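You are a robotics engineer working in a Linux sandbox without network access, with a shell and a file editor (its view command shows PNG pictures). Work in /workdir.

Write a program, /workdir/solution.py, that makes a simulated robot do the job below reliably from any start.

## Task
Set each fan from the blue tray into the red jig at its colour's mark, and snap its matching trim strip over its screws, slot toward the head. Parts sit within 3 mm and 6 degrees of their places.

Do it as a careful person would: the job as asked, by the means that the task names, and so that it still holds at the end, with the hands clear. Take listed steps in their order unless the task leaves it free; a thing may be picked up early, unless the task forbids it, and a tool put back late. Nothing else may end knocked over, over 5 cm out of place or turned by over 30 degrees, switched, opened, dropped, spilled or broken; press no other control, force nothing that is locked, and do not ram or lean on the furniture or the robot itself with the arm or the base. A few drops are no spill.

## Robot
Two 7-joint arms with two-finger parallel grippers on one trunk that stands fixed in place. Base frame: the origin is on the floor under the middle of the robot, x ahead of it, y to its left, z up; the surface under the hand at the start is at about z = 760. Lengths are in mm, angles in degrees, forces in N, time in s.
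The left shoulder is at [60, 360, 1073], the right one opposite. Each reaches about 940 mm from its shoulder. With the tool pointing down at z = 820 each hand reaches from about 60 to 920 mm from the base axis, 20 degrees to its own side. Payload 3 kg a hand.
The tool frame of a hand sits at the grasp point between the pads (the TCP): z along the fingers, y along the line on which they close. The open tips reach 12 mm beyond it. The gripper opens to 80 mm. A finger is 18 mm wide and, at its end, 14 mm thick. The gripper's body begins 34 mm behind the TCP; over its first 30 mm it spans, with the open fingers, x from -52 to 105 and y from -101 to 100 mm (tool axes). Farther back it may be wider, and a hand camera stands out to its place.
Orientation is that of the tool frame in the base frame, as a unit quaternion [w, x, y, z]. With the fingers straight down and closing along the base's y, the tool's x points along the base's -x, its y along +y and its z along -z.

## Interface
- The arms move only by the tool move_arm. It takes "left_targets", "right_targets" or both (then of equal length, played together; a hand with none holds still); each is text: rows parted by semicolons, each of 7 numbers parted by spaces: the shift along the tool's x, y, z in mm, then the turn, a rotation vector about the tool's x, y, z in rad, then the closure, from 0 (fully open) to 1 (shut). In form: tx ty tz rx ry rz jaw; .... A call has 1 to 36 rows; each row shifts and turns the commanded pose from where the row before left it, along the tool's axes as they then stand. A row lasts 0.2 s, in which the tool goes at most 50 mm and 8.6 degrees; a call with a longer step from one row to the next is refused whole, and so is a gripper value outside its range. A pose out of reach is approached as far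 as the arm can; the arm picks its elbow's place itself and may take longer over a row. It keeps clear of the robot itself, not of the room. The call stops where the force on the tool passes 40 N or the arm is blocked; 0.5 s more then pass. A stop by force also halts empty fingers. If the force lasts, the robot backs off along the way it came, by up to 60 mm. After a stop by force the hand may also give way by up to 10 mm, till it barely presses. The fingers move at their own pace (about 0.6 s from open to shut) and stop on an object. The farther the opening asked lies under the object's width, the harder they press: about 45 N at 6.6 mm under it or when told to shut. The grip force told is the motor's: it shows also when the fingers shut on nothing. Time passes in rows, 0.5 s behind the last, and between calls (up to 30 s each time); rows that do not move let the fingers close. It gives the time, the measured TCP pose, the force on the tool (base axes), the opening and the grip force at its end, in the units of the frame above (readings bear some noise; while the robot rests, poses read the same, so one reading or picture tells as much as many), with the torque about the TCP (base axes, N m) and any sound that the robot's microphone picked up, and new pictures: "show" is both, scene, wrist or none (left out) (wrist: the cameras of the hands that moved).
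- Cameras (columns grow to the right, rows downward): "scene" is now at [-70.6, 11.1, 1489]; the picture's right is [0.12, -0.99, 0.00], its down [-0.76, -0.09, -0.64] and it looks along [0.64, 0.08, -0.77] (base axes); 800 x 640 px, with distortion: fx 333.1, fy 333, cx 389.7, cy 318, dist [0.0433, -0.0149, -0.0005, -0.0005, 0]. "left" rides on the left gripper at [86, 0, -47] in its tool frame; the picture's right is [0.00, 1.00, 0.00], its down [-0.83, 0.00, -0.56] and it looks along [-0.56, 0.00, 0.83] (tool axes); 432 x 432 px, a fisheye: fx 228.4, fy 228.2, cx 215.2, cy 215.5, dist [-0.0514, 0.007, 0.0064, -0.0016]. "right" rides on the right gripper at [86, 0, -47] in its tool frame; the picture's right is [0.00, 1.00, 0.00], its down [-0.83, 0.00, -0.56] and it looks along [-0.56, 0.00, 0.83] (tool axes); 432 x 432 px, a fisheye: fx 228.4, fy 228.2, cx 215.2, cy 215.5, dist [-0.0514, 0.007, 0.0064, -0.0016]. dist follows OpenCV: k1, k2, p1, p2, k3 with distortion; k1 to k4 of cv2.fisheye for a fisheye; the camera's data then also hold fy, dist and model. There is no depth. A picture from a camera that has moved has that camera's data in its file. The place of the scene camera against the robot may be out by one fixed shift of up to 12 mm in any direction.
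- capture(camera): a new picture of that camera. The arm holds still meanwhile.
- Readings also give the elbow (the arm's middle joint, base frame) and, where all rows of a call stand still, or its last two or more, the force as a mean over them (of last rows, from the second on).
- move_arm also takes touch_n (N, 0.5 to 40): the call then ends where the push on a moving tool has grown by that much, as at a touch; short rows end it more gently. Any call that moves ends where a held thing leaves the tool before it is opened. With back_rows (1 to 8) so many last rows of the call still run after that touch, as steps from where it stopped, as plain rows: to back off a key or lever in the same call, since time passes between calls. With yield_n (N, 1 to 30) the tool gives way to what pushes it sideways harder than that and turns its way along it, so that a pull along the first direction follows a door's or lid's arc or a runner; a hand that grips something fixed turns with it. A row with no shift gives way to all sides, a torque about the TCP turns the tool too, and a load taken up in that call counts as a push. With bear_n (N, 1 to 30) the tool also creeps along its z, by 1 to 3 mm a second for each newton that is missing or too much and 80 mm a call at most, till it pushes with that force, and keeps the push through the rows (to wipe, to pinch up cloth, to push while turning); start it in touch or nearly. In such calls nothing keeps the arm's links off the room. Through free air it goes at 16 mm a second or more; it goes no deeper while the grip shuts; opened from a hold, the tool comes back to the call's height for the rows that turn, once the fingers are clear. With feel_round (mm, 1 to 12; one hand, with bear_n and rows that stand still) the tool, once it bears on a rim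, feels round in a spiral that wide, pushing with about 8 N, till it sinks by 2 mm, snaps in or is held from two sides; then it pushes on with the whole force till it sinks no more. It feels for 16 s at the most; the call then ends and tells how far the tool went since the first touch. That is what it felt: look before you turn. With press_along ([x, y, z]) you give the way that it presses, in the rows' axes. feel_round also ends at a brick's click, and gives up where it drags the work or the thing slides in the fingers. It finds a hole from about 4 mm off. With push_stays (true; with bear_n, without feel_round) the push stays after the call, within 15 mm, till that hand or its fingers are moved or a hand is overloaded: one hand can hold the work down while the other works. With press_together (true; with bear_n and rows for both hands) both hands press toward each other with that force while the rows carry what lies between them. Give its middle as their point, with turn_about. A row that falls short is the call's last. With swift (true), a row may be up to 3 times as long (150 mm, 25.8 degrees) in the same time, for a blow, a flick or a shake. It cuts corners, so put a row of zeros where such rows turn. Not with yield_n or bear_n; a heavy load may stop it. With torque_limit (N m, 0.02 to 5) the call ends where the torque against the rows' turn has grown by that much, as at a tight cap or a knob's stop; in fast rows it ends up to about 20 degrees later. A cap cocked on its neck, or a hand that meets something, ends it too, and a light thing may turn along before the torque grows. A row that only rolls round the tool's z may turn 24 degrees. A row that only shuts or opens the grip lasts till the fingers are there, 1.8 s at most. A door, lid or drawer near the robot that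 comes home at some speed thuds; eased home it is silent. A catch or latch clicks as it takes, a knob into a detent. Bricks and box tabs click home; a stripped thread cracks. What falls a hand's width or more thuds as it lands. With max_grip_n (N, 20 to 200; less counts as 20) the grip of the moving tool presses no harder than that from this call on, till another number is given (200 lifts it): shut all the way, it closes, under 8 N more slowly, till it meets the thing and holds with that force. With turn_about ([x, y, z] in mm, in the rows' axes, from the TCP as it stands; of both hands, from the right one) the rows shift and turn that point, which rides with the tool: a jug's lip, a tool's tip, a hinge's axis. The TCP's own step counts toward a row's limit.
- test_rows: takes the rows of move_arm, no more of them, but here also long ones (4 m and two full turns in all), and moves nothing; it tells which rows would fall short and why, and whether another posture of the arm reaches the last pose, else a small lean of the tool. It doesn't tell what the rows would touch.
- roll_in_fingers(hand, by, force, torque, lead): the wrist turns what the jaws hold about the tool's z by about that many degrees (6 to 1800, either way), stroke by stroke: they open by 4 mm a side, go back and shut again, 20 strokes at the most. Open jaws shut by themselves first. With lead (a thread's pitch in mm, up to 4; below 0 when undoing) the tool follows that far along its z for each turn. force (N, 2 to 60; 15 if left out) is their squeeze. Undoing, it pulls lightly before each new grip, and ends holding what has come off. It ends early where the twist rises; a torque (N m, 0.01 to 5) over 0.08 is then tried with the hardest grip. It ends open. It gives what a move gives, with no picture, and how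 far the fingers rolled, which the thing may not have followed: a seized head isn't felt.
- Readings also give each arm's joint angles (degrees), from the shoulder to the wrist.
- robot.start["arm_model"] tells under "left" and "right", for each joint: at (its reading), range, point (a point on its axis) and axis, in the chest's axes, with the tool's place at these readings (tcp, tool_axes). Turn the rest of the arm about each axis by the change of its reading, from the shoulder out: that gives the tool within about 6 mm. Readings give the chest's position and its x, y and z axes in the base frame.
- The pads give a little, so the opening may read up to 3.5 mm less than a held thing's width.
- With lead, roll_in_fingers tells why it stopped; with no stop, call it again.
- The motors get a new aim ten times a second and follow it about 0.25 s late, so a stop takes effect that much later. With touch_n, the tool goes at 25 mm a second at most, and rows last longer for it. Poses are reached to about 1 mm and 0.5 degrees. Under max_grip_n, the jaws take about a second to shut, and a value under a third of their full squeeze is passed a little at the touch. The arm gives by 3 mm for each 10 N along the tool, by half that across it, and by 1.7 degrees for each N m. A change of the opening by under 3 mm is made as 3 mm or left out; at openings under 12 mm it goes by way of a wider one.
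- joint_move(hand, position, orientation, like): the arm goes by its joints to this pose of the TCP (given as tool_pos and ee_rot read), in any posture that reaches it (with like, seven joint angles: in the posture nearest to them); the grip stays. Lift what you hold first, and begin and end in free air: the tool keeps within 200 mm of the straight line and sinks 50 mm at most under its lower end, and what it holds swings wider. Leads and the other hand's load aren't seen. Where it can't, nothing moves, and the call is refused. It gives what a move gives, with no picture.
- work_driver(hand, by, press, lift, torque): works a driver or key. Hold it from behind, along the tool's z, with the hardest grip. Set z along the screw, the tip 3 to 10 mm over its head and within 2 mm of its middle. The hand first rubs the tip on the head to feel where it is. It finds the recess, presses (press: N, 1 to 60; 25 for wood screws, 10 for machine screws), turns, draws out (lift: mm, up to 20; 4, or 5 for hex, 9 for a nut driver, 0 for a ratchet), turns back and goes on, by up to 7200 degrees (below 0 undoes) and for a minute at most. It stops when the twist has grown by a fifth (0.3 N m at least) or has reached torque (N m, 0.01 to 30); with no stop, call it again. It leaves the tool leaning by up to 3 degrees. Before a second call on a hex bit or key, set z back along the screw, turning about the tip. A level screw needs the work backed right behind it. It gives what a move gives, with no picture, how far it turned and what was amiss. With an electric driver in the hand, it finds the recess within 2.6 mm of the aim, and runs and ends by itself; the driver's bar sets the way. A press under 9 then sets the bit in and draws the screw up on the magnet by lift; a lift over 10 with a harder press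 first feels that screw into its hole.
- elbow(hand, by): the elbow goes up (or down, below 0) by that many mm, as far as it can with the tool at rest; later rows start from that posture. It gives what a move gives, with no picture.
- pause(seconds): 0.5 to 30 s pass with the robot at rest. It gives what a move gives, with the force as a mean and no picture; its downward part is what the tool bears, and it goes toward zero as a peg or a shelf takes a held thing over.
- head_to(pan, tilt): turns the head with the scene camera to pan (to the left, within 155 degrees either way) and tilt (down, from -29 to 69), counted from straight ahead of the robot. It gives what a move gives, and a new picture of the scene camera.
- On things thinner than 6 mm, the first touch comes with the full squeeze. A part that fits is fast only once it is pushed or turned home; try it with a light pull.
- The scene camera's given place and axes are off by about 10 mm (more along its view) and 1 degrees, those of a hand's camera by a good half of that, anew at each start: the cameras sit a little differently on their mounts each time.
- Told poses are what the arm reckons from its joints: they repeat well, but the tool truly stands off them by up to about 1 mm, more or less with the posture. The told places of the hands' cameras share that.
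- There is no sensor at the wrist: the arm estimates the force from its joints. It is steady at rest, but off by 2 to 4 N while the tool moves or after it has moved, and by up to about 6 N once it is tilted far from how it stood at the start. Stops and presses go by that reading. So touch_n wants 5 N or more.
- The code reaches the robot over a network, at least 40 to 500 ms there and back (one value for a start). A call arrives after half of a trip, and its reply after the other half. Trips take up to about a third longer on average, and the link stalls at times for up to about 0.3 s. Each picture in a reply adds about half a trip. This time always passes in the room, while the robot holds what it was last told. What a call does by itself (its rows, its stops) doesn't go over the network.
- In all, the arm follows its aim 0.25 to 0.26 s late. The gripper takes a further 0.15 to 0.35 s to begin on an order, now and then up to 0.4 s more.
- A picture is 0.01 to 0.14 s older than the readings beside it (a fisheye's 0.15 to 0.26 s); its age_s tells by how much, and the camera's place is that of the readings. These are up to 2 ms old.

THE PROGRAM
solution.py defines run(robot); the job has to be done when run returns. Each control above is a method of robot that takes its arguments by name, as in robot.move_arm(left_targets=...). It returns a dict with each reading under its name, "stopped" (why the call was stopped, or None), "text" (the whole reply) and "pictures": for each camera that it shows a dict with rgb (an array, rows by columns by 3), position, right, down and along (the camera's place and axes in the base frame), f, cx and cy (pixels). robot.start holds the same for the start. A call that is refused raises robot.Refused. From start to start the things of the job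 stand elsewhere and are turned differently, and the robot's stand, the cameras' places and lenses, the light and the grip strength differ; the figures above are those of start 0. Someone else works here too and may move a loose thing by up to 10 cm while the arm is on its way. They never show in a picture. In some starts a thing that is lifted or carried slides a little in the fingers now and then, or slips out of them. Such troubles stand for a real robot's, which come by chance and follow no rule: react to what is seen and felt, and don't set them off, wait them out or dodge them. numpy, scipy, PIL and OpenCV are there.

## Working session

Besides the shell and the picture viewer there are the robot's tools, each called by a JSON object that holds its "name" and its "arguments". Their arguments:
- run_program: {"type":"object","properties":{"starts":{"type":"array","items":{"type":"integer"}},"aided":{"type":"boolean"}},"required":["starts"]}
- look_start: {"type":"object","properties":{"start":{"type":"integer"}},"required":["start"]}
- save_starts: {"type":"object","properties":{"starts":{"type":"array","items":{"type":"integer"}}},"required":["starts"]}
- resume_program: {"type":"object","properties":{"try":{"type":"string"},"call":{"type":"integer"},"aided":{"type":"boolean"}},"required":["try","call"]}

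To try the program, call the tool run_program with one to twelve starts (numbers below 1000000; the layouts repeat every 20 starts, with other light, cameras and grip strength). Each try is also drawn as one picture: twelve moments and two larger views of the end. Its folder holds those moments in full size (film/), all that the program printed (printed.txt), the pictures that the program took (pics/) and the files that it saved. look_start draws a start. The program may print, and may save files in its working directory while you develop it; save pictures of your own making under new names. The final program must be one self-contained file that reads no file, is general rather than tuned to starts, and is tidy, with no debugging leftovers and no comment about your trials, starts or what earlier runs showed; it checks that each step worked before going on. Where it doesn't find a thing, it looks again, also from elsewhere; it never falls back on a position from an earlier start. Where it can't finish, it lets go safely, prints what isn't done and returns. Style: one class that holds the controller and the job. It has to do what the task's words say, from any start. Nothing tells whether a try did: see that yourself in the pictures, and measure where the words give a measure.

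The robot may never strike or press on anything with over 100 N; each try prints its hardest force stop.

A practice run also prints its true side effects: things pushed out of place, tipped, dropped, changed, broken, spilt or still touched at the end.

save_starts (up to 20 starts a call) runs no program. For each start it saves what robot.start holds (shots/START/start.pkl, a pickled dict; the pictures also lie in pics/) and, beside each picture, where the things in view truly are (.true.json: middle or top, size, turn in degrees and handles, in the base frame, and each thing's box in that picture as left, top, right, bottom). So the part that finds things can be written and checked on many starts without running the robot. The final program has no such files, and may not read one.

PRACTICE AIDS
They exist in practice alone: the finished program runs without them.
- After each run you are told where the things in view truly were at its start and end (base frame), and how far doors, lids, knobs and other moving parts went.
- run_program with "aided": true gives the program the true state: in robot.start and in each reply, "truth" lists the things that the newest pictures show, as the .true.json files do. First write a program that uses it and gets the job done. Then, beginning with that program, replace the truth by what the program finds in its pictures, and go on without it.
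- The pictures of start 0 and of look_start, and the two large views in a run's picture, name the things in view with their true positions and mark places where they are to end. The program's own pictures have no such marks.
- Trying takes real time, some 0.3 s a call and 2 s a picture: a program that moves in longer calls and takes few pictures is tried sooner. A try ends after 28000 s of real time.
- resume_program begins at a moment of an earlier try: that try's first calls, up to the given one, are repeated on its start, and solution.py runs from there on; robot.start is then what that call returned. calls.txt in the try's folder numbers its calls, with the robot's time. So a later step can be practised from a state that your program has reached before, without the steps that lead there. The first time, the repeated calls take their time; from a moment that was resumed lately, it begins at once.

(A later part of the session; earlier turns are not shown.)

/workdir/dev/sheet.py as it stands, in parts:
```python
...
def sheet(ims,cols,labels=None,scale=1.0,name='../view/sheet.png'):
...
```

{"name": "run_program", "arguments": {"starts": [100,101,102,103,104,105,106,107,108,109]}}

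```text
start 100: the program ran to its end; ended at 525 s after 335 calls; force stops 0; side effects: none; picture: runs/031_start100/film.png
truly, at the start (base frame, mm): pink tray fan middle [502.0, 347.0, 789.0], turned 1.0 degrees; blue tray fan middle [499.0, 495.0, 789.0], turned 1.0 degrees; yellow tray fan middle [504.0, 273.0, 789.0], turned 1.0 degrees; purple tray fan middle [500.0, 421.0, 789.0], turned 1.0 degrees; pink trim strip middle [495.0, -253.0, 777.0], turned 0.0 degrees; blue trim strip middle [495.0, -341.0, 777.0], turned 0.0 degrees; yellow trim strip middle [495.0, -209.0, 777.0], turned 0.0 degrees; purple trim strip middle [495.0, -297.0, 777.0], turned 0.0 degrees; carton flap middle [777.0, -110.0, 950.0], turned to -0.0 degrees (shut 0.0, open 150.0); trim strip middle [715.0, 315.0, 801.0], turned 0.0 degrees; fan tray middle [502.0, 384.0, 767.0], turned -89.0 degrees; finished hand fan middle [726.0, 315.0, 783.0], turned 0.0 degrees; trim strip middle [715.0, 140.0, 801.0], turned 0.0 degrees; fan carton middle [780.0, -110.0, 855.0], turned -90.0 degrees; carton flap middle [832.0, 0.0, 979.0], turned to 125.0 degrees (shut 0.0, open 150.0); fan head middle [814.0, 315.0, 788.0], turned to 0.0 degrees (shut 0.0, open 80.0)
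truly, at the end (base frame, mm): pink tray fan middle [519.0, 114.0, 797.0], turned 0.0 degrees; blue tray fan middle [518.0, 38.0, 797.0], turned 0.0 degrees; yellow tray fan middle [519.0, -38.0, 797.0], turned 0.0 degrees; purple tray fan middle [518.0, -114.0, 797.0], turned 0.0 degrees; pink trim strip middle [478.0, 114.0, 813.0], turned 0.0 degrees; blue trim strip middle [477.0, 38.0, 813.0], turned 0.0 degrees; yellow trim strip middle [478.0, -38.0, 813.0], turned 0.0 degrees; purple trim strip middle [477.0, -114.0, 813.0], turned 0.0 degrees; fan tray middle [502.0, 384.0, 767.0], turned -89.0 degrees; trim strip middle [715.0, 315.0, 801.0], turned 0.0 degrees; finished hand fan middle [726.0, 315.0, 783.0], turned 0.0 degrees; batch card middle [720.0, -270.0, 760.0], turned -90.0 degrees; carton flap middle [777.0, -110.0, 950.0], turned to -0.0 degrees (shut 0.0, open 150.0); battery cell middle [762.0, 564.0, 771.0], turned -158.0 degrees; handle shell middle [767.0, 550.0, 766.0], turned -68.0 degrees; fan head middle [814.0, 315.0, 788.0], turned to 0.0 degrees (shut 0.0, open 80.0)
truly, parts that move: carton flap turns from 0 (shut) to 150 (open) degrees: -0 at the start, -0 to -0 on the way, -0 at the end; carton flap turns from 0 (shut) to 150 (open) degrees: 125 at the start, 125 to 125 on the way, 125 at the end; fan head turns from 0 (shut) to 80 (open) degrees: 0 at the start, 0 to 0 on the way, 0 at the end; carton flap turns from 0 (shut) to 150 (open) degrees: -0 at the start, -0 to 125 on the way, -0 at the end; top pedestal drawer slides from 0 (shut) to 455 (open) mm: 0 at the start, 0 to 0 on the way, 0 at the end; fan impeller turns from 0 (shut) to 360 (open) degrees: 0 at the start, 0 to 0 on the way, 0 at the end; direction switch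 slides from 0 (shut) to 8 (open) mm: -0 at the start, -0 to -0 on the way, -0 at the end; fan head turns from 0 (shut) to 80 (open) degrees: 0 at the start, 0 to 0 on the way, 0 at the end

start 101: the program ran to its end; ended at 590 s after 333 calls; force stops 0; side effects: none; picture: runs/031_start101/film.png
truly, at the start (base frame, mm): pink tray fan middle [628.0, 279.0, 789.0], turned 2.0 degrees; blue tray fan middle [623.0, 427.0, 789.0], turned 2.0 degrees; yellow tray fan middle [631.0, 205.0, 789.0], turned 2.0 degrees; purple tray fan middle [625.0, 353.0, 789.0], turned 2.0 degrees; pink trim strip middle [595.0, -303.0, 777.0], turned 0.0 degrees; blue trim strip middle [595.0, -391.0, 777.0], turned 0.0 degrees; yellow trim strip middle [595.0, -259.0, 777.0], turned 0.0 degrees; purple trim strip middle [595.0, -347.0, 777.0], turned 0.0 degrees; fan tray middle [628.0, 316.0, 767.0], turned -88.0 degrees; carton flap middle [877.0, -160.0, 950.0], turned to -0.0 degrees (shut 0.0, open 150.0); trim strip middle [815.0, 265.0, 801.0], turned 0.0 degrees; fan carton middle [880.0, -160.0, 855.0], turned -90.0 degrees; finished hand fan middle [826.0, 265.0, 783.0], turned 0.0 degrees; batch card middle [820.0, -320.0, 760.0], turned -90.0 degrees; trim strip middle [815.0, 90.0, 801.0], turned 0.0 degrees; carton flap middle [932.0, -50.0, 979.0], turned to 125.0 degrees (shut 0.0, open 150.0)
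truly, at the end (base frame, mm): pink tray fan middle [619.0, 64.0, 797.0], turned 0.0 degrees; blue tray fan middle [618.0, -12.0, 797.0], turned 0.0 degrees; yellow tray fan middle [618.0, -88.0, 797.0], turned 0.0 degrees; purple tray fan middle [619.0, -164.0, 797.0], turned 0.0 degrees; pink trim strip middle [578.0, 64.0, 813.0], turned 0.0 degrees; blue trim strip middle [577.0, -12.0, 813.0], turned 0.0 degrees; yellow trim strip middle [577.0, -88.0, 813.0], turned 0.0 degrees; purple trim strip middle [578.0, -164.0, 813.0], turned 0.0 degrees; fan tray middle [628.0, 316.0, 767.0], turned -88.0 degrees; trim strip middle [815.0, 265.0, 801.0], turned 0.0 degrees; finished hand fan middle [826.0, 265.0, 783.0], turned 0.0 degrees; batch card middle [820.0, -320.0, 760.0], turned -90.0 degrees
truly, parts that move: carton flap turns from 0 (shut) to 150 (open) degrees: -0 at the start, -0 to -0 on the way, -0 at the end; carton flap turns from 0 (shut) to 150 (open) degrees: 125 at the start, 125 to 125 on the way, 125 at the end; fan head turns from 0 (shut) to 80 (open) degrees: 0 at the start, 0 to 0 on the way, 0 at the end; carton flap turns from 0 (shut) to 150 (open) degrees: -0 at the start, -0 to 125 on the way, -0 at the end; top pedestal drawer slides from 0 (shut) to 455 (open) mm: 0 at the start, 0 to 0 on the way, 0 at the end; fan impeller turns from 0 (shut) to 360 (open) degrees: 0 at the start, 0 to 0 on the way, 0 at the end; fan head turns from 0 (shut) to 80 (open) degrees: 0 at the start, 0 to 0 on the way, 0 at the end; fan head turns from 0 (shut) to 80 (open) degrees: 0 at the start, 0 to 0 on the way, 0 at the end

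start 102: the program ran to its end; ended at 608 s after 362 calls; force stops 0; side effects: none; picture: runs/031_start102/film.png
truly, at the start (base frame, mm): pink tray fan middle [649.0, 214.0, 789.0], turned -9.0 degrees; blue tray fan middle [672.0, 360.0, 789.0], turned -9.0 degrees; yellow tray fan middle [637.0, 141.0, 789.0], turned -9.0 degrees; purple tray fan middle [660.0, 287.0, 789.0], turned -9.0 degrees; pink trim strip middle [645.0, -353.0, 777.0], turned 0.0 degrees; blue trim strip middle [645.0, -441.0, 777.0], turned 0.0 degrees; yellow trim strip middle [645.0, -309.0, 777.0], turned 0.0 degrees; purple trim strip middle [645.0, -397.0, 777.0], turned 0.0 degrees; fan tray middle [656.0, 251.0, 767.0], turned -99.0 degrees; trim strip middle [865.0, 215.0, 801.0], turned 0.0 degrees; trim strip middle [865.0, 40.0, 801.0], turned 0.0 degrees; finished hand fan middle [876.0, 215.0, 783.0], turned 0.0 degrees; finished hand fan middle [876.0, 40.0, 783.0], turned 0.0 degrees; fan head middle [964.0, 215.0, 788.0], turned to 0.0 degrees (shut 0.0, open 80.0); fan head middle [964.0, 40.0, 788.0], turned to 0.0 degrees (shut 0.0, open 80.0); fan carton middle [930.0, -100.0, 855.0], turned -90.0 degrees
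truly, at the end (base frame, mm): pink tray fan middle [669.0, 14.0, 797.0], turned 0.0 degrees; blue tray fan middle [669.0, -62.0, 797.0], turned 0.0 degrees; yellow tray fan middle [668.0, -138.0, 797.0], turned 0.0 degrees; purple tray fan middle [668.0, -214.0, 797.0], turned 0.0 degrees; pink trim strip middle [628.0, 14.0, 813.0], turned 0.0 degrees; blue trim strip middle [628.0, -62.0, 813.0], turned 0.0 degrees; yellow trim strip middle [627.0, -138.0, 813.0], turned 0.0 degrees; purple trim strip middle [627.0, -214.0, 813.0], turned 0.0 degrees; fan tray middle [655.0, 251.0, 767.0], turned -99.0 degrees
truly, parts that move: fan head turns from 0 (shut) to 80 (open) degrees: 0 at the start, 0 to 0 on the way, 0 at the end; fan head turns from 0 (shut) to 80 (open) degrees: 0 at the start, 0 to 0 on the way, 0 at the end; carton flap turns from 0 (shut) to 150 (open) degrees: -0 at the start, -0 to -0 on the way, -0 at the end; carton flap turns from 0 (shut) to 150 (open) degrees: 125 at the start, 125 to 125 on the way, 125 at the end; fan head turns from 0 (shut) to 80 (open) degrees: 0 at the start, 0 to 0 on the way, 0 at the end; top pedestal drawer slides from 0 (shut) to 455 (open) mm: 0 at the start, 0 to 0 on the way, 0 at the end; carton flap turns from 0 (shut) to 150 (open) degrees: -0 at the start, -0 to 125 on the way, -0 at the end; fan impeller turns from 0 (shut) to 360 (open) degrees: 0 at the start, 0 to 0 on the way, 0 at the end
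The blue fan: stopped in row 6 (left hand): the held thing left the tool.

start 103: the program ran to its end; ended at 619 s after 335 calls; force stops 0; side effects: none; picture: runs/031_start103/film.png
truly, at the start (base frame, mm): pink tray fan middle [614.0, 358.0, 789.0], turned -3.0 degrees; blue tray fan middle [620.0, 505.0, 789.0], turned -3.0 degrees; yellow tray fan middle [611.0, 284.0, 789.0], turned -3.0 degrees; purple tray fan middle [617.0, 431.0, 789.0], turned -3.0 degrees; pink trim strip middle [595.0, -203.0, 777.0], turned 0.0 degrees; blue trim strip middle [595.0, -291.0, 777.0], turned 0.0 degrees; yellow trim strip middle [595.0, -159.0, 777.0], turned 0.0 degrees; purple trim strip middle [595.0, -247.0, 777.0], turned 0.0 degrees; fan tray middle [617.0, 395.0, 767.0], turned -92.0 degrees; trim strip middle [815.0, 365.0, 801.0], turned 0.0 degrees; carton flap middle [877.0, -60.0, 950.0], turned to -0.0 degrees (shut 0.0, open 150.0); trim strip middle [815.0, 190.0, 801.0], turned 0.0 degrees; finished hand fan middle [826.0, 365.0, 783.0], turned 0.0 degrees; finished hand fan middle [826.0, 190.0, 783.0], turned 0.0 degrees; fan carton middle [880.0, -60.0, 855.0], turned -90.0 degrees; batch card middle [820.0, -220.0, 760.0], turned -90.0 degrees
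truly, at the end (base frame, mm): pink tray fan middle [618.0, 164.0, 797.0], turned 0.0 degrees; blue tray fan middle [618.0, 88.0, 797.0], turned 0.0 degrees; yellow tray fan middle [619.0, 12.0, 797.0], turned 0.0 degrees; purple tray fan middle [619.0, -64.0, 797.0], turned 0.0 degrees; pink trim strip middle [577.0, 163.0, 813.0], turned 0.0 degrees; blue trim strip middle [577.0, 88.0, 813.0], turned 0.0 degrees; yellow trim strip middle [578.0, 12.0, 813.0], turned 0.0 degrees; purple trim strip middle [577.0, -64.0, 813.0], turned 0.0 degrees; fan tray middle [617.0, 395.0, 767.0], turned -92.0 degrees; trim strip middle [815.0, 365.0, 801.0], turned 0.0 degrees; finished hand fan middle [826.0, 365.0, 783.0], turned 0.0 degrees; batch card middle [820.0, -220.0, 760.0], turned -90.0 degrees
truly, parts that move: carton flap turns from 0 (shut) to 150 (open) degrees: -0 at the start, -0 to 125 on the way, -0 at the end; carton flap turns from 0 (shut) to 150 (open) degrees: -0 at the start, -0 to -0 on the way, -0 at the end; carton flap turns from 0 (shut) to 150 (open) degrees: 125 at the start, 125 to 125 on the way, 125 at the end; fan head turns from 0 (shut) to 80 (open) degrees: 0 at the start, 0 to 0 on the way, 0 at the end; top pedestal drawer slides from 0 (shut) to 455 (open) mm: 0 at the start, 0 to 0 on the way, 0 at the end; fan impeller turns from 0 (shut) to 360 (open) degrees: 0 at the start, 0 to 0 on the way, 0 at the end; fan head turns from 0 (shut) to 80 (open) degrees: 0 at the start, 0 to 0 on the way, 0 at the end; fan head turns from 0 (shut) to 80 (open) degrees: 0 at the start, 0 to 0 on the way, 0 at the end

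start 104: the program ran to its end; ended at 689 s after 413 calls; force stops 0; side effects: none; picture: runs/031_start104/film.png
truly, at the start (base frame, mm): pink tray fan middle [545.0, 234.0, 789.0], turned 1.0 degrees; blue tray fan middle [542.0, 382.0, 789.0], turned 1.0 degrees; yellow tray fan middle [546.0, 160.0, 789.0], turned 1.0 degrees; purple tray fan middle [544.0, 308.0, 789.0], turned 1.0 degrees; pink trim strip middle [545.0, -353.0, 777.0], turned 0.0 degrees; blue trim strip middle [545.0, -441.0, 777.0], turned 0.0 degrees; yellow trim strip middle [545.0, -309.0, 777.0], turned 0.0 degrees; purple trim strip middle [545.0, -397.0, 777.0], turned 0.0 degrees; carton flap middle [827.0, -210.0, 950.0], turned to -0.0 degrees (shut 0.0, open 150.0); trim strip middle [765.0, 40.0, 801.0], turned 0.0 degrees; trim strip middle [765.0, 215.0, 801.0], turned 0.0 degrees; fan carton middle [830.0, -210.0, 855.0], turned -90.0 degrees; finished hand fan middle [776.0, 40.0, 783.0], turned 0.0 degrees; finished hand fan middle [776.0, 215.0, 783.0], turned 0.0 degrees; fan tray middle [545.0, 271.0, 767.0], turned -89.0 degrees; carton flap middle [882.0, -100.0, 979.0], turned to 125.0 degrees (shut 0.0, open 150.0)
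truly, at the end (base frame, mm): pink tray fan middle [568.0, 14.0, 797.0], turned 0.0 degrees; blue tray fan middle [568.0, -62.0, 797.0], turned 0.0 degrees; yellow tray fan middle [569.0, -138.0, 797.0], turned 0.0 degrees; purple tray fan middle [568.0, -214.0, 797.0], turned 0.0 degrees; pink trim strip middle [527.0, 14.0, 813.0], turned 0.0 degrees; blue trim strip middle [527.0, -62.0, 813.0], turned 0.0 degrees; yellow trim strip middle [527.0, -138.0, 813.0], turned 0.0 degrees; purple trim strip middle [527.0, -214.0, 813.0], turned 0.0 degrees; fan tray middle [545.0, 271.0, 767.0], turned -89.0 degrees; trim strip middle [765.0, 215.0, 801.0], turned 0.0 degrees; finished hand fan middle [776.0, 215.0, 783.0], turned 0.0 degrees; batch card middle [770.0, -370.0, 760.0], turned -90.0 degrees; carton flap middle [827.0, -210.0, 950.0], turned to -0.0 degrees (shut 0.0, open 150.0); trim strip middle [765.0, 40.0, 801.0], turned 0.0 degrees; battery cell middle [812.0, 464.0, 771.0], turned -158.0 degrees
truly, parts that move: carton flap turns from 0 (shut) to 150 (open) degrees: -0 at the start, -0 to -0 on the way, -0 at the end; carton flap turns from 0 (shut) to 150 (open) degrees: 125 at the start, 125 to 125 on the way, 125 at the end; fan head turns from 0 (shut) to 80 (open) degrees: 0 at the start, 0 to 0 on the way, 0 at the end; carton flap turns from 0 (shut) to 150 (open) degrees: -0 at the start, -0 to 125 on the way, -0 at the end; top pedestal drawer slides from 0 (shut) to 455 (open) mm: 0 at the start, 0 to 0 on the way, 0 at the end; fan impeller turns from 0 (shut) to 360 (open) degrees: 0 at the start, 0 to 0 on the way, 0 at the end; fan head turns from 0 (shut) to 80 (open) degrees: 0 at the start, 0 to 0 on the way, 0 at the end;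 fan head turns from 0 (shut) to 80 (open) degrees: 0 at the start, 0 to 0 on the way, 0 at the end
The blue trim strip: it has not dropped into its seat.
The yellow trim strip: stopped in row 20 (right hand): the held thing left the tool.

start 105: the program ran to its end; ended at 685 s after 333 calls; force stops 0; side effects: none; picture: runs/031_start105/film.png
truly, at the start (base frame, mm): pink tray fan middle [592.0, 275.0, 789.0], turned 2.0 degrees; blue tray fan middle [587.0, 422.0, 789.0], turned 2.0 degrees; yellow tray fan middle [594.0, 201.0, 789.0], turned 2.0 degrees; purple tray fan middle [589.0, 348.0, 789.0], turned 2.0 degrees; pink trim strip middle [595.0, -303.0, 777.0], turned 0.0 degrees; blue trim strip middle [595.0, -391.0, 777.0], turned 0.0 degrees; yellow trim strip middle [595.0, -259.0, 777.0], turned 0.0 degrees; purple trim strip middle [595.0, -347.0, 777.0], turned 0.0 degrees; fan tray middle [592.0, 312.0, 767.0], turned -88.0 degrees; carton flap middle [877.0, -160.0, 950.0], turned to -0.0 degrees (shut 0.0, open 150.0); fan carton middle [880.0, -160.0, 855.0], turned -90.0 degrees; batch card middle [820.0, -320.0, 760.0], turned -90.0 degrees; trim strip middle [815.0, 265.0, 801.0], turned 0.0 degrees; carton flap middle [932.0, -50.0, 979.0], turned to 125.0 degrees (shut 0.0, open 150.0); trim strip middle [815.0, 90.0, 801.0], turned 0.0 degrees; fan carton middle [880.0, -50.0, 855.0], turned -90.0 degrees
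truly, at the end (base frame, mm): pink tray fan middle [618.0, 64.0, 797.0], turned 0.0 degrees; blue tray fan middle [619.0, -12.0, 797.0], turned 0.0 degrees; yellow tray fan middle [619.0, -88.0, 797.0], turned 0.0 degrees; purple tray fan middle [618.0, -164.0, 797.0], turned 0.0 degrees; pink trim strip middle [577.0, 64.0, 813.0], turned 0.0 degrees; blue trim strip middle [578.0, -12.0, 813.0], turned 0.0 degrees; yellow trim strip middle [578.0, -88.0, 813.0], turned 0.0 degrees; purple trim strip middle [577.0, -164.0, 813.0], turned -1.0 degrees; fan tray middle [592.0, 312.0, 767.0], turned -88.0 degrees; trim strip middle [815.0, 265.0, 801.0], turned 0.0 degrees; finished hand fan middle [826.0, 265.0, 783.0], turned 0.0 degrees; batch card middle [820.0, -320.0, 760.0], turned -90.0 degrees
truly, parts that move: carton flap turns from 0 (shut) to 150 (open) degrees: -0 at the start, -0 to -0 on the way, -0 at the end; carton flap turns from 0 (shut) to 150 (open) degrees: 125 at the start, 125 to 125 on the way, 125 at the end; fan head turns from 0 (shut) to 80 (open) degrees: 0 at the start, 0 to 0 on the way, 0 at the end; carton flap turns from 0 (shut) to 150 (open) degrees: -0 at the start, -0 to 125 on the way, -0 at the end; top pedestal drawer slides from 0 (shut) to 455 (open) mm: 0 at the start, 0 to 0 on the way, 0 at the end; fan impeller turns from 0 (shut) to 360 (open) degrees: 0 at the start, 0 to 0 on the way, 0 at the end; fan head turns from 0 (shut) to 80 (open) degrees: 0 at the start, 0 to 0 on the way, 0 at the end; fan head turns from 0 (shut) to 80 (open) degrees: 0 at the start, 0 to 0 on the way, 0 at the end

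start 106: the program ran to its end; ended at 546 s after 336 calls; force stops 0; side effects: none; picture: runs/031_start106/film.png
truly, at the start (base frame, mm): pink tray fan middle [667.0, 345.0, 789.0], turned 4.0 degrees; blue tray fan middle [657.0, 493.0, 789.0], turned 4.0 degrees; yellow tray fan middle [671.0, 271.0, 789.0], turned 4.0 degrees; purple tray fan middle [662.0, 419.0, 789.0], turned 4.0 degrees; pink trim strip middle [645.0, -203.0, 777.0], turned 0.0 degrees; blue trim strip middle [645.0, -291.0, 777.0], turned 0.0 degrees; yellow trim strip middle [645.0, -159.0, 777.0], turned 0.0 degrees; purple trim strip middle [645.0, -247.0, 777.0], turned 0.0 degrees; fan tray middle [665.0, 383.0, 767.0], turned -86.0 degrees; trim strip middle [865.0, 365.0, 801.0], turned 0.0 degrees; carton flap middle [927.0, -60.0, 950.0], turned to -0.0 degrees (shut 0.0, open 150.0); batch card middle [870.0, -220.0, 760.0], turned -90.0 degrees; finished hand fan middle [876.0, 365.0, 783.0], turned 0.0 degrees; trim strip middle [865.0, 190.0, 801.0], turned 0.0 degrees; fan carton middle [930.0, -60.0, 855.0], turned -90.0 degrees
truly, at the end (base frame, mm): pink tray fan middle [667.0, 164.0, 796.0], turned 0.0 degrees; blue tray fan middle [668.0, 88.0, 797.0], turned 0.0 degrees; yellow tray fan middle [668.0, 12.0, 797.0], turned 0.0 degrees; purple tray fan middle [669.0, -65.0, 797.0], turned 0.0 degrees; pink trim strip middle [626.0, 164.0, 813.0], turned 0.0 degrees; blue trim strip middle [627.0, 88.0, 813.0], turned 0.0 degrees; yellow trim strip middle [627.0, 12.0, 813.0], turned 0.0 degrees; purple trim strip middle [628.0, -64.0, 813.0], turned 0.0 degrees; fan tray middle [665.0, 382.0, 767.0], turned -86.0 degrees; trim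 strip middle [865.0, 365.0, 801.0], turned 0.0 degrees
truly, parts that move: carton flap turns from 0 (shut) to 150 (open) degrees: -0 at the start, -0 to 125 on the way, -0 at the end; carton flap turns from 0 (shut) to 150 (open) degrees: -0 at the start, -0 to -0 on the way, -0 at the end; carton flap turns from 0 (shut) to 150 (open) degrees: 125 at the start, 125 to 125 on the way, 125 at the end; fan head turns from 0 (shut) to 80 (open) degrees: 0 at the start, 0 to 0 on the way, 0 at the end; top pedestal drawer slides from 0 (shut) to 455 (open) mm: 0 at the start, 0 to 0 on the way, 0 at the end; fan impeller turns from 0 (shut) to 360 (open) degrees: 0 at the start, 0 to 0 on the way, 0 at the end; fan head turns from 0 (shut) to 80 (open) degrees: 0 at the start, 0 to 0 on the way, 0 at the end; fan head turns from 0 (shut) to 80 (open) degrees: 0 at the start, 0 to 0 on the way, 0 at the end

start 107: the program ran to its end; ended at 553 s after 333 calls; force stops 0; side effects: none; picture: runs/031_start107/film.png
truly, at the start (base frame, mm): pink tray fan middle [571.0, 328.0, 789.0], turned 1.0 degrees; blue tray fan middle [567.0, 476.0, 789.0], turned 1.0 degrees; yellow tray fan middle [573.0, 254.0, 789.0], turned 1.0 degrees; purple tray fan middle [569.0, 402.0, 789.0], turned 1.0 degrees; pink trim strip middle [545.0, -253.0, 777.0], turned 0.0 degrees; blue trim strip middle [545.0, -341.0, 777.0], turned 0.0 degrees; yellow trim strip middle [545.0, -209.0, 777.0], turned 0.0 degrees; purple trim strip middle [545.0, -297.0, 777.0], turned 0.0 degrees; carton flap middle [827.0, -110.0, 950.0], turned to -0.0 degrees (shut 0.0, open 150.0); fan tray middle [571.0, 365.0, 767.0], turned -89.0 degrees; fan carton middle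 [830.0, -110.0, 855.0], turned -90.0 degrees; batch card middle [770.0, -270.0, 760.0], turned -90.0 degrees; carton flap middle [882.0, 0.0, 979.0], turned to 125.0 degrees (shut 0.0, open 150.0); fan carton middle [830.0, 0.0, 855.0], turned -90.0 degrees; trim strip middle [765.0, 315.0, 801.0], turned 0.0 degrees; trim strip middle [765.0, 140.0, 801.0], turned 0.0 degrees
truly, at the end (base frame, mm): pink tray fan middle [569.0, 114.0, 797.0], turned 0.0 degrees; blue tray fan middle [568.0, 38.0, 797.0], turned 0.0 degrees; yellow tray fan middle [568.0, -38.0, 797.0], turned 0.0 degrees; purple tray fan middle [568.0, -114.0, 797.0], turned 0.0 degrees; pink trim strip middle [528.0, 114.0, 813.0], turned 0.0 degrees; blue trim strip middle [527.0, 38.0, 813.0], turned 0.0 degrees; yellow trim strip middle [527.0, -38.0, 813.0], turned 0.0 degrees; purple trim strip middle [527.0, -114.0, 813.0], turned 0.0 degrees; fan tray middle [571.0, 365.0, 767.0], turned -89.0 degrees; trim strip middle [765.0, 315.0, 801.0], turned 0.0 degrees; finished hand fan middle [776.0, 315.0, 783.0], turned 0.0 degrees; batch card middle [770.0, -270.0, 760.0], turned -90.0 degrees; carton flap middle [827.0, -110.0, 950.0], turned to -0.0 degrees (shut 0.0, open 150.0); trim strip middle [765.0, 140.0, 801.0], turned 0.0 degrees; battery cell middle [812.0, 564.0, 771.0], turned -158.0 degrees
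truly, parts that move: carton flap turns from 0 (shut) to 150 (open) degrees: -0 at the start, -0 to -0 on the way, -0 at the end; carton flap turns from 0 (shut) to 150 (open) degrees: 125 at the start, 125 to 125 on the way, 125 at the end; fan head turns from 0 (shut) to 80 (open) degrees: 0 at the start, 0 to 0 on the way, 0 at the end; carton flap turns from 0 (shut) to 150 (open) degrees: -0 at the start, -0 to 125 on the way, -0 at the end; top pedestal drawer slides from 0 (shut) to 455 (open) mm: 0 at the start, 0 to 0 on the way, 0 at the end; fan impeller turns from 0 (shut) to 360 (open) degrees: 0 at the start, 0 to 0 on the way, 0 at the end; fan head turns from 0 (shut) to 80 (open) degrees: 0 at the start, 0 to 0 on the way, 0 at the end; fan head turns from 0 (shut) to 80 (open) degrees: 0 at the start, 0 to 0 on the way, 0 at the end

start 108: the program ran to its end; ended at 586 s after 374 calls; force stops 0; side effects: none; picture: runs/031_start108/film.png
truly, at the start (base frame, mm): pink tray fan middle [561.0, 352.0, 789.0], turned 2.0 degrees; blue tray fan middle [556.0, 500.0, 789.0], turned 2.0 degrees; yellow tray fan middle [563.0, 278.0, 789.0], turned 2.0 degrees; purple tray fan middle [558.0, 426.0, 789.0], turned 2.0 degrees; pink trim strip middle [545.0, -253.0, 777.0], turned 0.0 degrees; blue trim strip middle [545.0, -341.0, 777.0], turned 0.0 degrees; yellow trim strip middle [545.0, -209.0, 777.0], turned 0.0 degrees; purple trim strip middle [545.0, -297.0, 777.0], turned 0.0 degrees; fan tray middle [561.0, 390.0, 767.0], turned -88.0 degrees; trim strip middle [765.0, 140.0, 801.0], turned 0.0 degrees; trim strip middle [765.0, 315.0, 801.0], turned 0.0 degrees; carton flap middle [827.0, -110.0, 950.0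], turned to -0.0 degrees (shut 0.0, open 150.0); finished hand fan middle [776.0, 140.0, 783.0], turned 0.0 degrees; finished hand fan middle [776.0, 315.0, 783.0], turned 0.0 degrees; fan carton middle [830.0, 0.0, 855.0], turned -90.0 degrees; carton flap middle [882.0, 0.0, 979.0], turned to 125.0 degrees (shut 0.0, open 150.0)
truly, at the end (base frame, mm): pink tray fan middle [568.0, 114.0, 797.0], turned 0.0 degrees; blue tray fan middle [569.0, 38.0, 797.0], turned 0.0 degrees; yellow tray fan middle [568.0, -38.0, 797.0], turned 0.0 degrees; purple tray fan middle [569.0, -114.0, 797.0], turned 0.0 degrees; pink trim strip middle [527.0, 114.0, 813.0], turned 0.0 degrees; blue trim strip middle [528.0, 38.0, 813.0], turned 0.0 degrees; yellow trim strip middle [527.0, -38.0, 813.0], turned 0.0 degrees; purple trim strip middle [528.0, -114.0, 813.0], turned 0.0 degrees; fan tray middle [561.0, 390.0, 767.0], turned -88.0 degrees; trim strip middle [765.0, 315.0, 801.0], turned 0.0 degrees; finished hand fan middle [776.0, 315.0, 783.0], turned 0.0 degrees; batch card middle [770.0, -270.0, 760.0], turned -90.0 degrees; carton flap middle [827.0, -110.0, 950.0], turned to -0.0 degrees (shut 0.0, open 150.0); trim strip middle [765.0, 140.0, 801.0], turned 0.0 degrees
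truly, parts that move: carton flap turns from 0 (shut) to 150 (open) degrees: -0 at the start, -0 to -0 on the way, -0 at the end; carton flap turns from 0 (shut) to 150 (open) degrees: 125 at the start, 125 to 125 on the way, 125 at the end; fan head turns from 0 (shut) to 80 (open) degrees: 0 at the start, 0 to 0 on the way, 0 at the end; carton flap turns from 0 (shut) to 150 (open) degrees: -0 at the start, -0 to 125 on the way, -0 at the end; top pedestal drawer slides from 0 (shut) to 455 (open) mm: 0 at the start, 0 to 0 on the way, 0 at the end; fan impeller turns from 0 (shut) to 360 (open) degrees: 0 at the start, 0 to 0 on the way, 0 at the end; fan button slides from 0 (shut) to 1 (open) mm: -0 at the start, -0 to -0 on the way, -0 at the end; fan head turns from 0 (shut) to 80 (open) degrees: 0 at the start, 0 to 0 on the way, 0 at the end
The purple trim strip: stopped in row 25 (right hand): the held thing left the tool.

start 109: the program ran to its end; ended at 623 s after 336 calls; force stops 0; side effects: none; picture: runs/031_start109/film.png
truly, at the start (base frame, mm): pink tray fan middle [615.0, 424.0, 789.0], turned 1.0 degrees; blue tray fan middle [612.0, 572.0, 789.0], turned 1.0 degrees; yellow tray fan middle [617.0, 350.0, 789.0], turned 1.0 degrees; purple tray fan middle [614.0, 498.0, 789.0], turned 1.0 degrees; pink trim strip middle [595.0, -153.0, 777.0], turned 0.0 degrees; blue trim strip middle [595.0, -241.0, 777.0], turned 0.0 degrees; yellow trim strip middle [595.0, -109.0, 777.0], turned 0.0 degrees; purple trim strip middle [595.0, -197.0, 777.0], turned 0.0 degrees; fan tray middle [615.0, 461.0, 767.0], turned -89.0 degrees; carton flap middle [877.0, -10.0, 950.0], turned to -0.0 degrees (shut 0.0,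 open 150.0); batch card middle [820.0, -170.0, 760.0], turned -90.0 degrees; fan carton middle [880.0, -10.0, 855.0], turned -90.0 degrees; trim strip middle [815.0, 415.0, 801.0], turned 0.0 degrees; finished hand fan middle [826.0, 415.0, 783.0], turned 0.0 degrees; fan carton middle [880.0, 100.0, 855.0], turned -90.0 degrees; carton flap middle [932.0, 100.0, 979.0], turned to 125.0 degrees (shut 0.0, open 150.0)
truly, at the end (base frame, mm): pink tray fan middle [618.0, 214.0, 796.0], turned 0.0 degrees; blue tray fan middle [619.0, 138.0, 797.0], turned 0.0 degrees; yellow tray fan middle [618.0, 62.0, 797.0], turned 0.0 degrees; purple tray fan middle [618.0, -14.0, 797.0], turned 0.0 degrees; pink trim strip middle [576.0, 214.0, 813.0], turned 0.0 degrees; blue trim strip middle [578.0, 138.0, 813.0], turned 0.0 degrees; yellow trim strip middle [577.0, 62.0, 813.0], turned 0.0 degrees; purple trim strip middle [577.0, -14.0, 813.0], turned 0.0 degrees; fan tray middle [615.0, 461.0, 767.0], turned -89.0 degrees; trim strip middle [815.0, 415.0, 801.0], turned 0.0 degrees; finished hand fan middle [826.0, 415.0, 783.0], turned 0.0 degrees; batch card middle [820.0, -170.0, 760.0], turned -90.0 degrees
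truly, parts that move: carton flap turns from 0 (shut) to 150 (open) degrees: -0 at the start, -0 to -0 on the way, -0 at the end; carton flap turns from 0 (shut) to 150 (open) degrees: 125 at the start, 125 to 125 on the way, 125 at the end; fan head turns from 0 (shut) to 80 (open) degrees: 0 at the start, 0 to 0 on the way, 0 at the end; carton flap turns from 0 (shut) to 150 (open) degrees: -0 at the start, -0 to 125 on the way, -0 at the end; top pedestal drawer slides from 0 (shut) to 455 (open) mm: 0 at the start, 0 to 0 on the way, 0 at the end; fan impeller turns from 0 (shut) to 360 (open) degrees: 0 at the start, 0 to 0 on the way, 0 at the end; direction switch slides from 0 (shut) to 8 (open) mm: -0 at the start, -0 to -0 on the way, -0 at the end; fan head turns from 0 (shut) to 80 (open) degrees: 0 at the start, 0 to 0 on the way, 0 at the end
```

View /workdir/runs/031_start104/film.png

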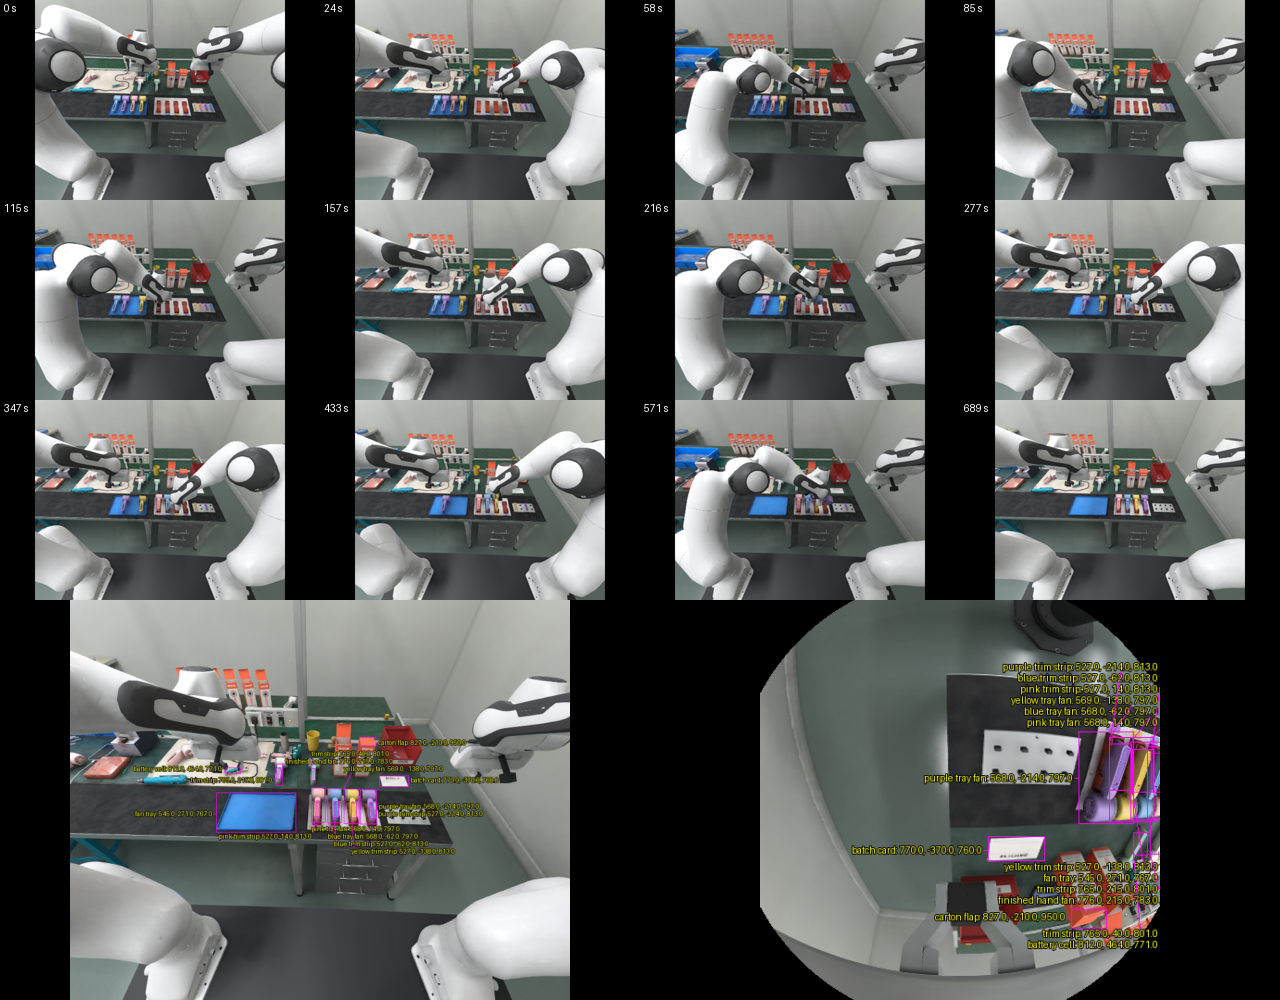

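```bash
cd /workdir/runs; ls 031_start104 031_start104/film; ls 031_start104/pics | tail -20; cat ../dev/sheet.py; cat 031_start10*/printed.txt
```

```text
031_start104:
calls.txt
film
film.png
pics
printed.txt
solution.py

031_start104/film:
00_0s.png
01_24s.png
02_58s.png
03_85s.png
04_115s.png
05_157s.png
06_216s.png
07_277s.png
08_347s.png
09_433s.png
10_571s.png
11_689s.png
424_right.json
424_right.png
427_right.json
427_right.png
434_right.json
434_right.png
437_right.json
437_right.png
440_right.json
440_right.png
443_right.json
443_right.png
447_right.json
447_right.png
450_right.json
450_right.png
453_right.json
453_right.png
456_right.json
456_right.png
import sys,pickle,numpy as np,cv2
from PIL import Image
def sheet(ims,cols,labels=None,scale=1.0,name='../view/sheet.png'):
    ims=[cv2.resize(np.clip(i,0,255).astype(np.uint8) if i.ndim==3 else np.dstack([np.clip(i,0,255).astype(np.uint8)]*3),None,fx=scale,fy=scale,interpolation=cv2.INTER_AREA if scale<1 else cv2.INTER_CUBIC) for i in ims]
    h=max(i.shape[0] for i in ims);w=max(i.shape[1] for i in ims)
    rows=(len(ims)+cols-1)//cols
    out=np.zeros((rows*h,cols*w,3),np.uint8)
    for k,i in enumerate(ims):
        i=i.copy()
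        if labels: cv2.putText(i,str(labels[k]),(3,14),0,0.45,(0,255,0),1)
        out[k//cols*h:k//cols*h+i.shape[0],k%cols*w:k%cols*w+i.shape[1]]=i
    Image.fromarray(out).save(name)
The blue fan: stopped in row 6 (left hand): the held thing left the tool.
The blue trim strip: it has not dropped into its seat.
The yellow trim strip: stopped in row 20 (right hand): the held thing left the tool.
The purple trim strip: stopped in row 25 (right hand): the held thing left the tool.
```

```bash
cd /workdir/dev; cat > endsheet.py <<'EOF'
import sys,glob
from sheet import *
ims=[];lab=[]
for d in sorted(glob.glob(f'../runs/{sys.argv[1]}')):
    fs=sorted(glob.glob(d+'/pics/*_right.png'),key=lambda f:int(f.split('/')[-1].split('_')[0]))[-8:]
    for f in fs[1::2]:
        im=np.array(Image.open(f).convert('RGB')).astype(float)
        ims.append(255*(im[10:300,166:266]/255)**0.8); lab.append(d[-3:])
sheet(ims,20,lab,0.95)
EOF
python endsheet.py '031*'
```

```text
(no output)
```

View /workdir/view/sheet.png

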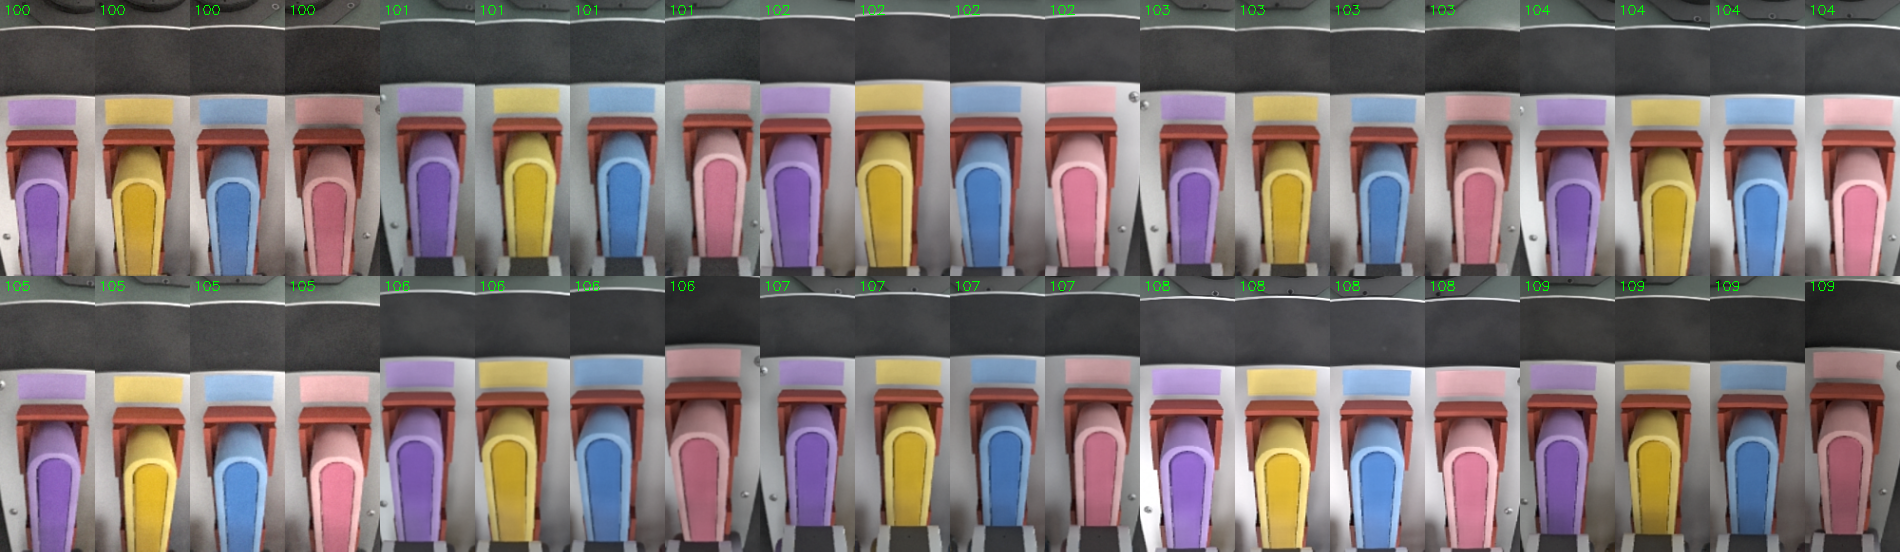

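```bash
cd /workdir/dev; sed -i 's/fs\[1::2\]/fs[0::2]/; s/im\[10:300,166:266\]/im[40:270,176:256]/; s/lab,0.95/lab,1.15/' endsheet.py; python endsheet.py '031*'
```

```text
(no output)
```

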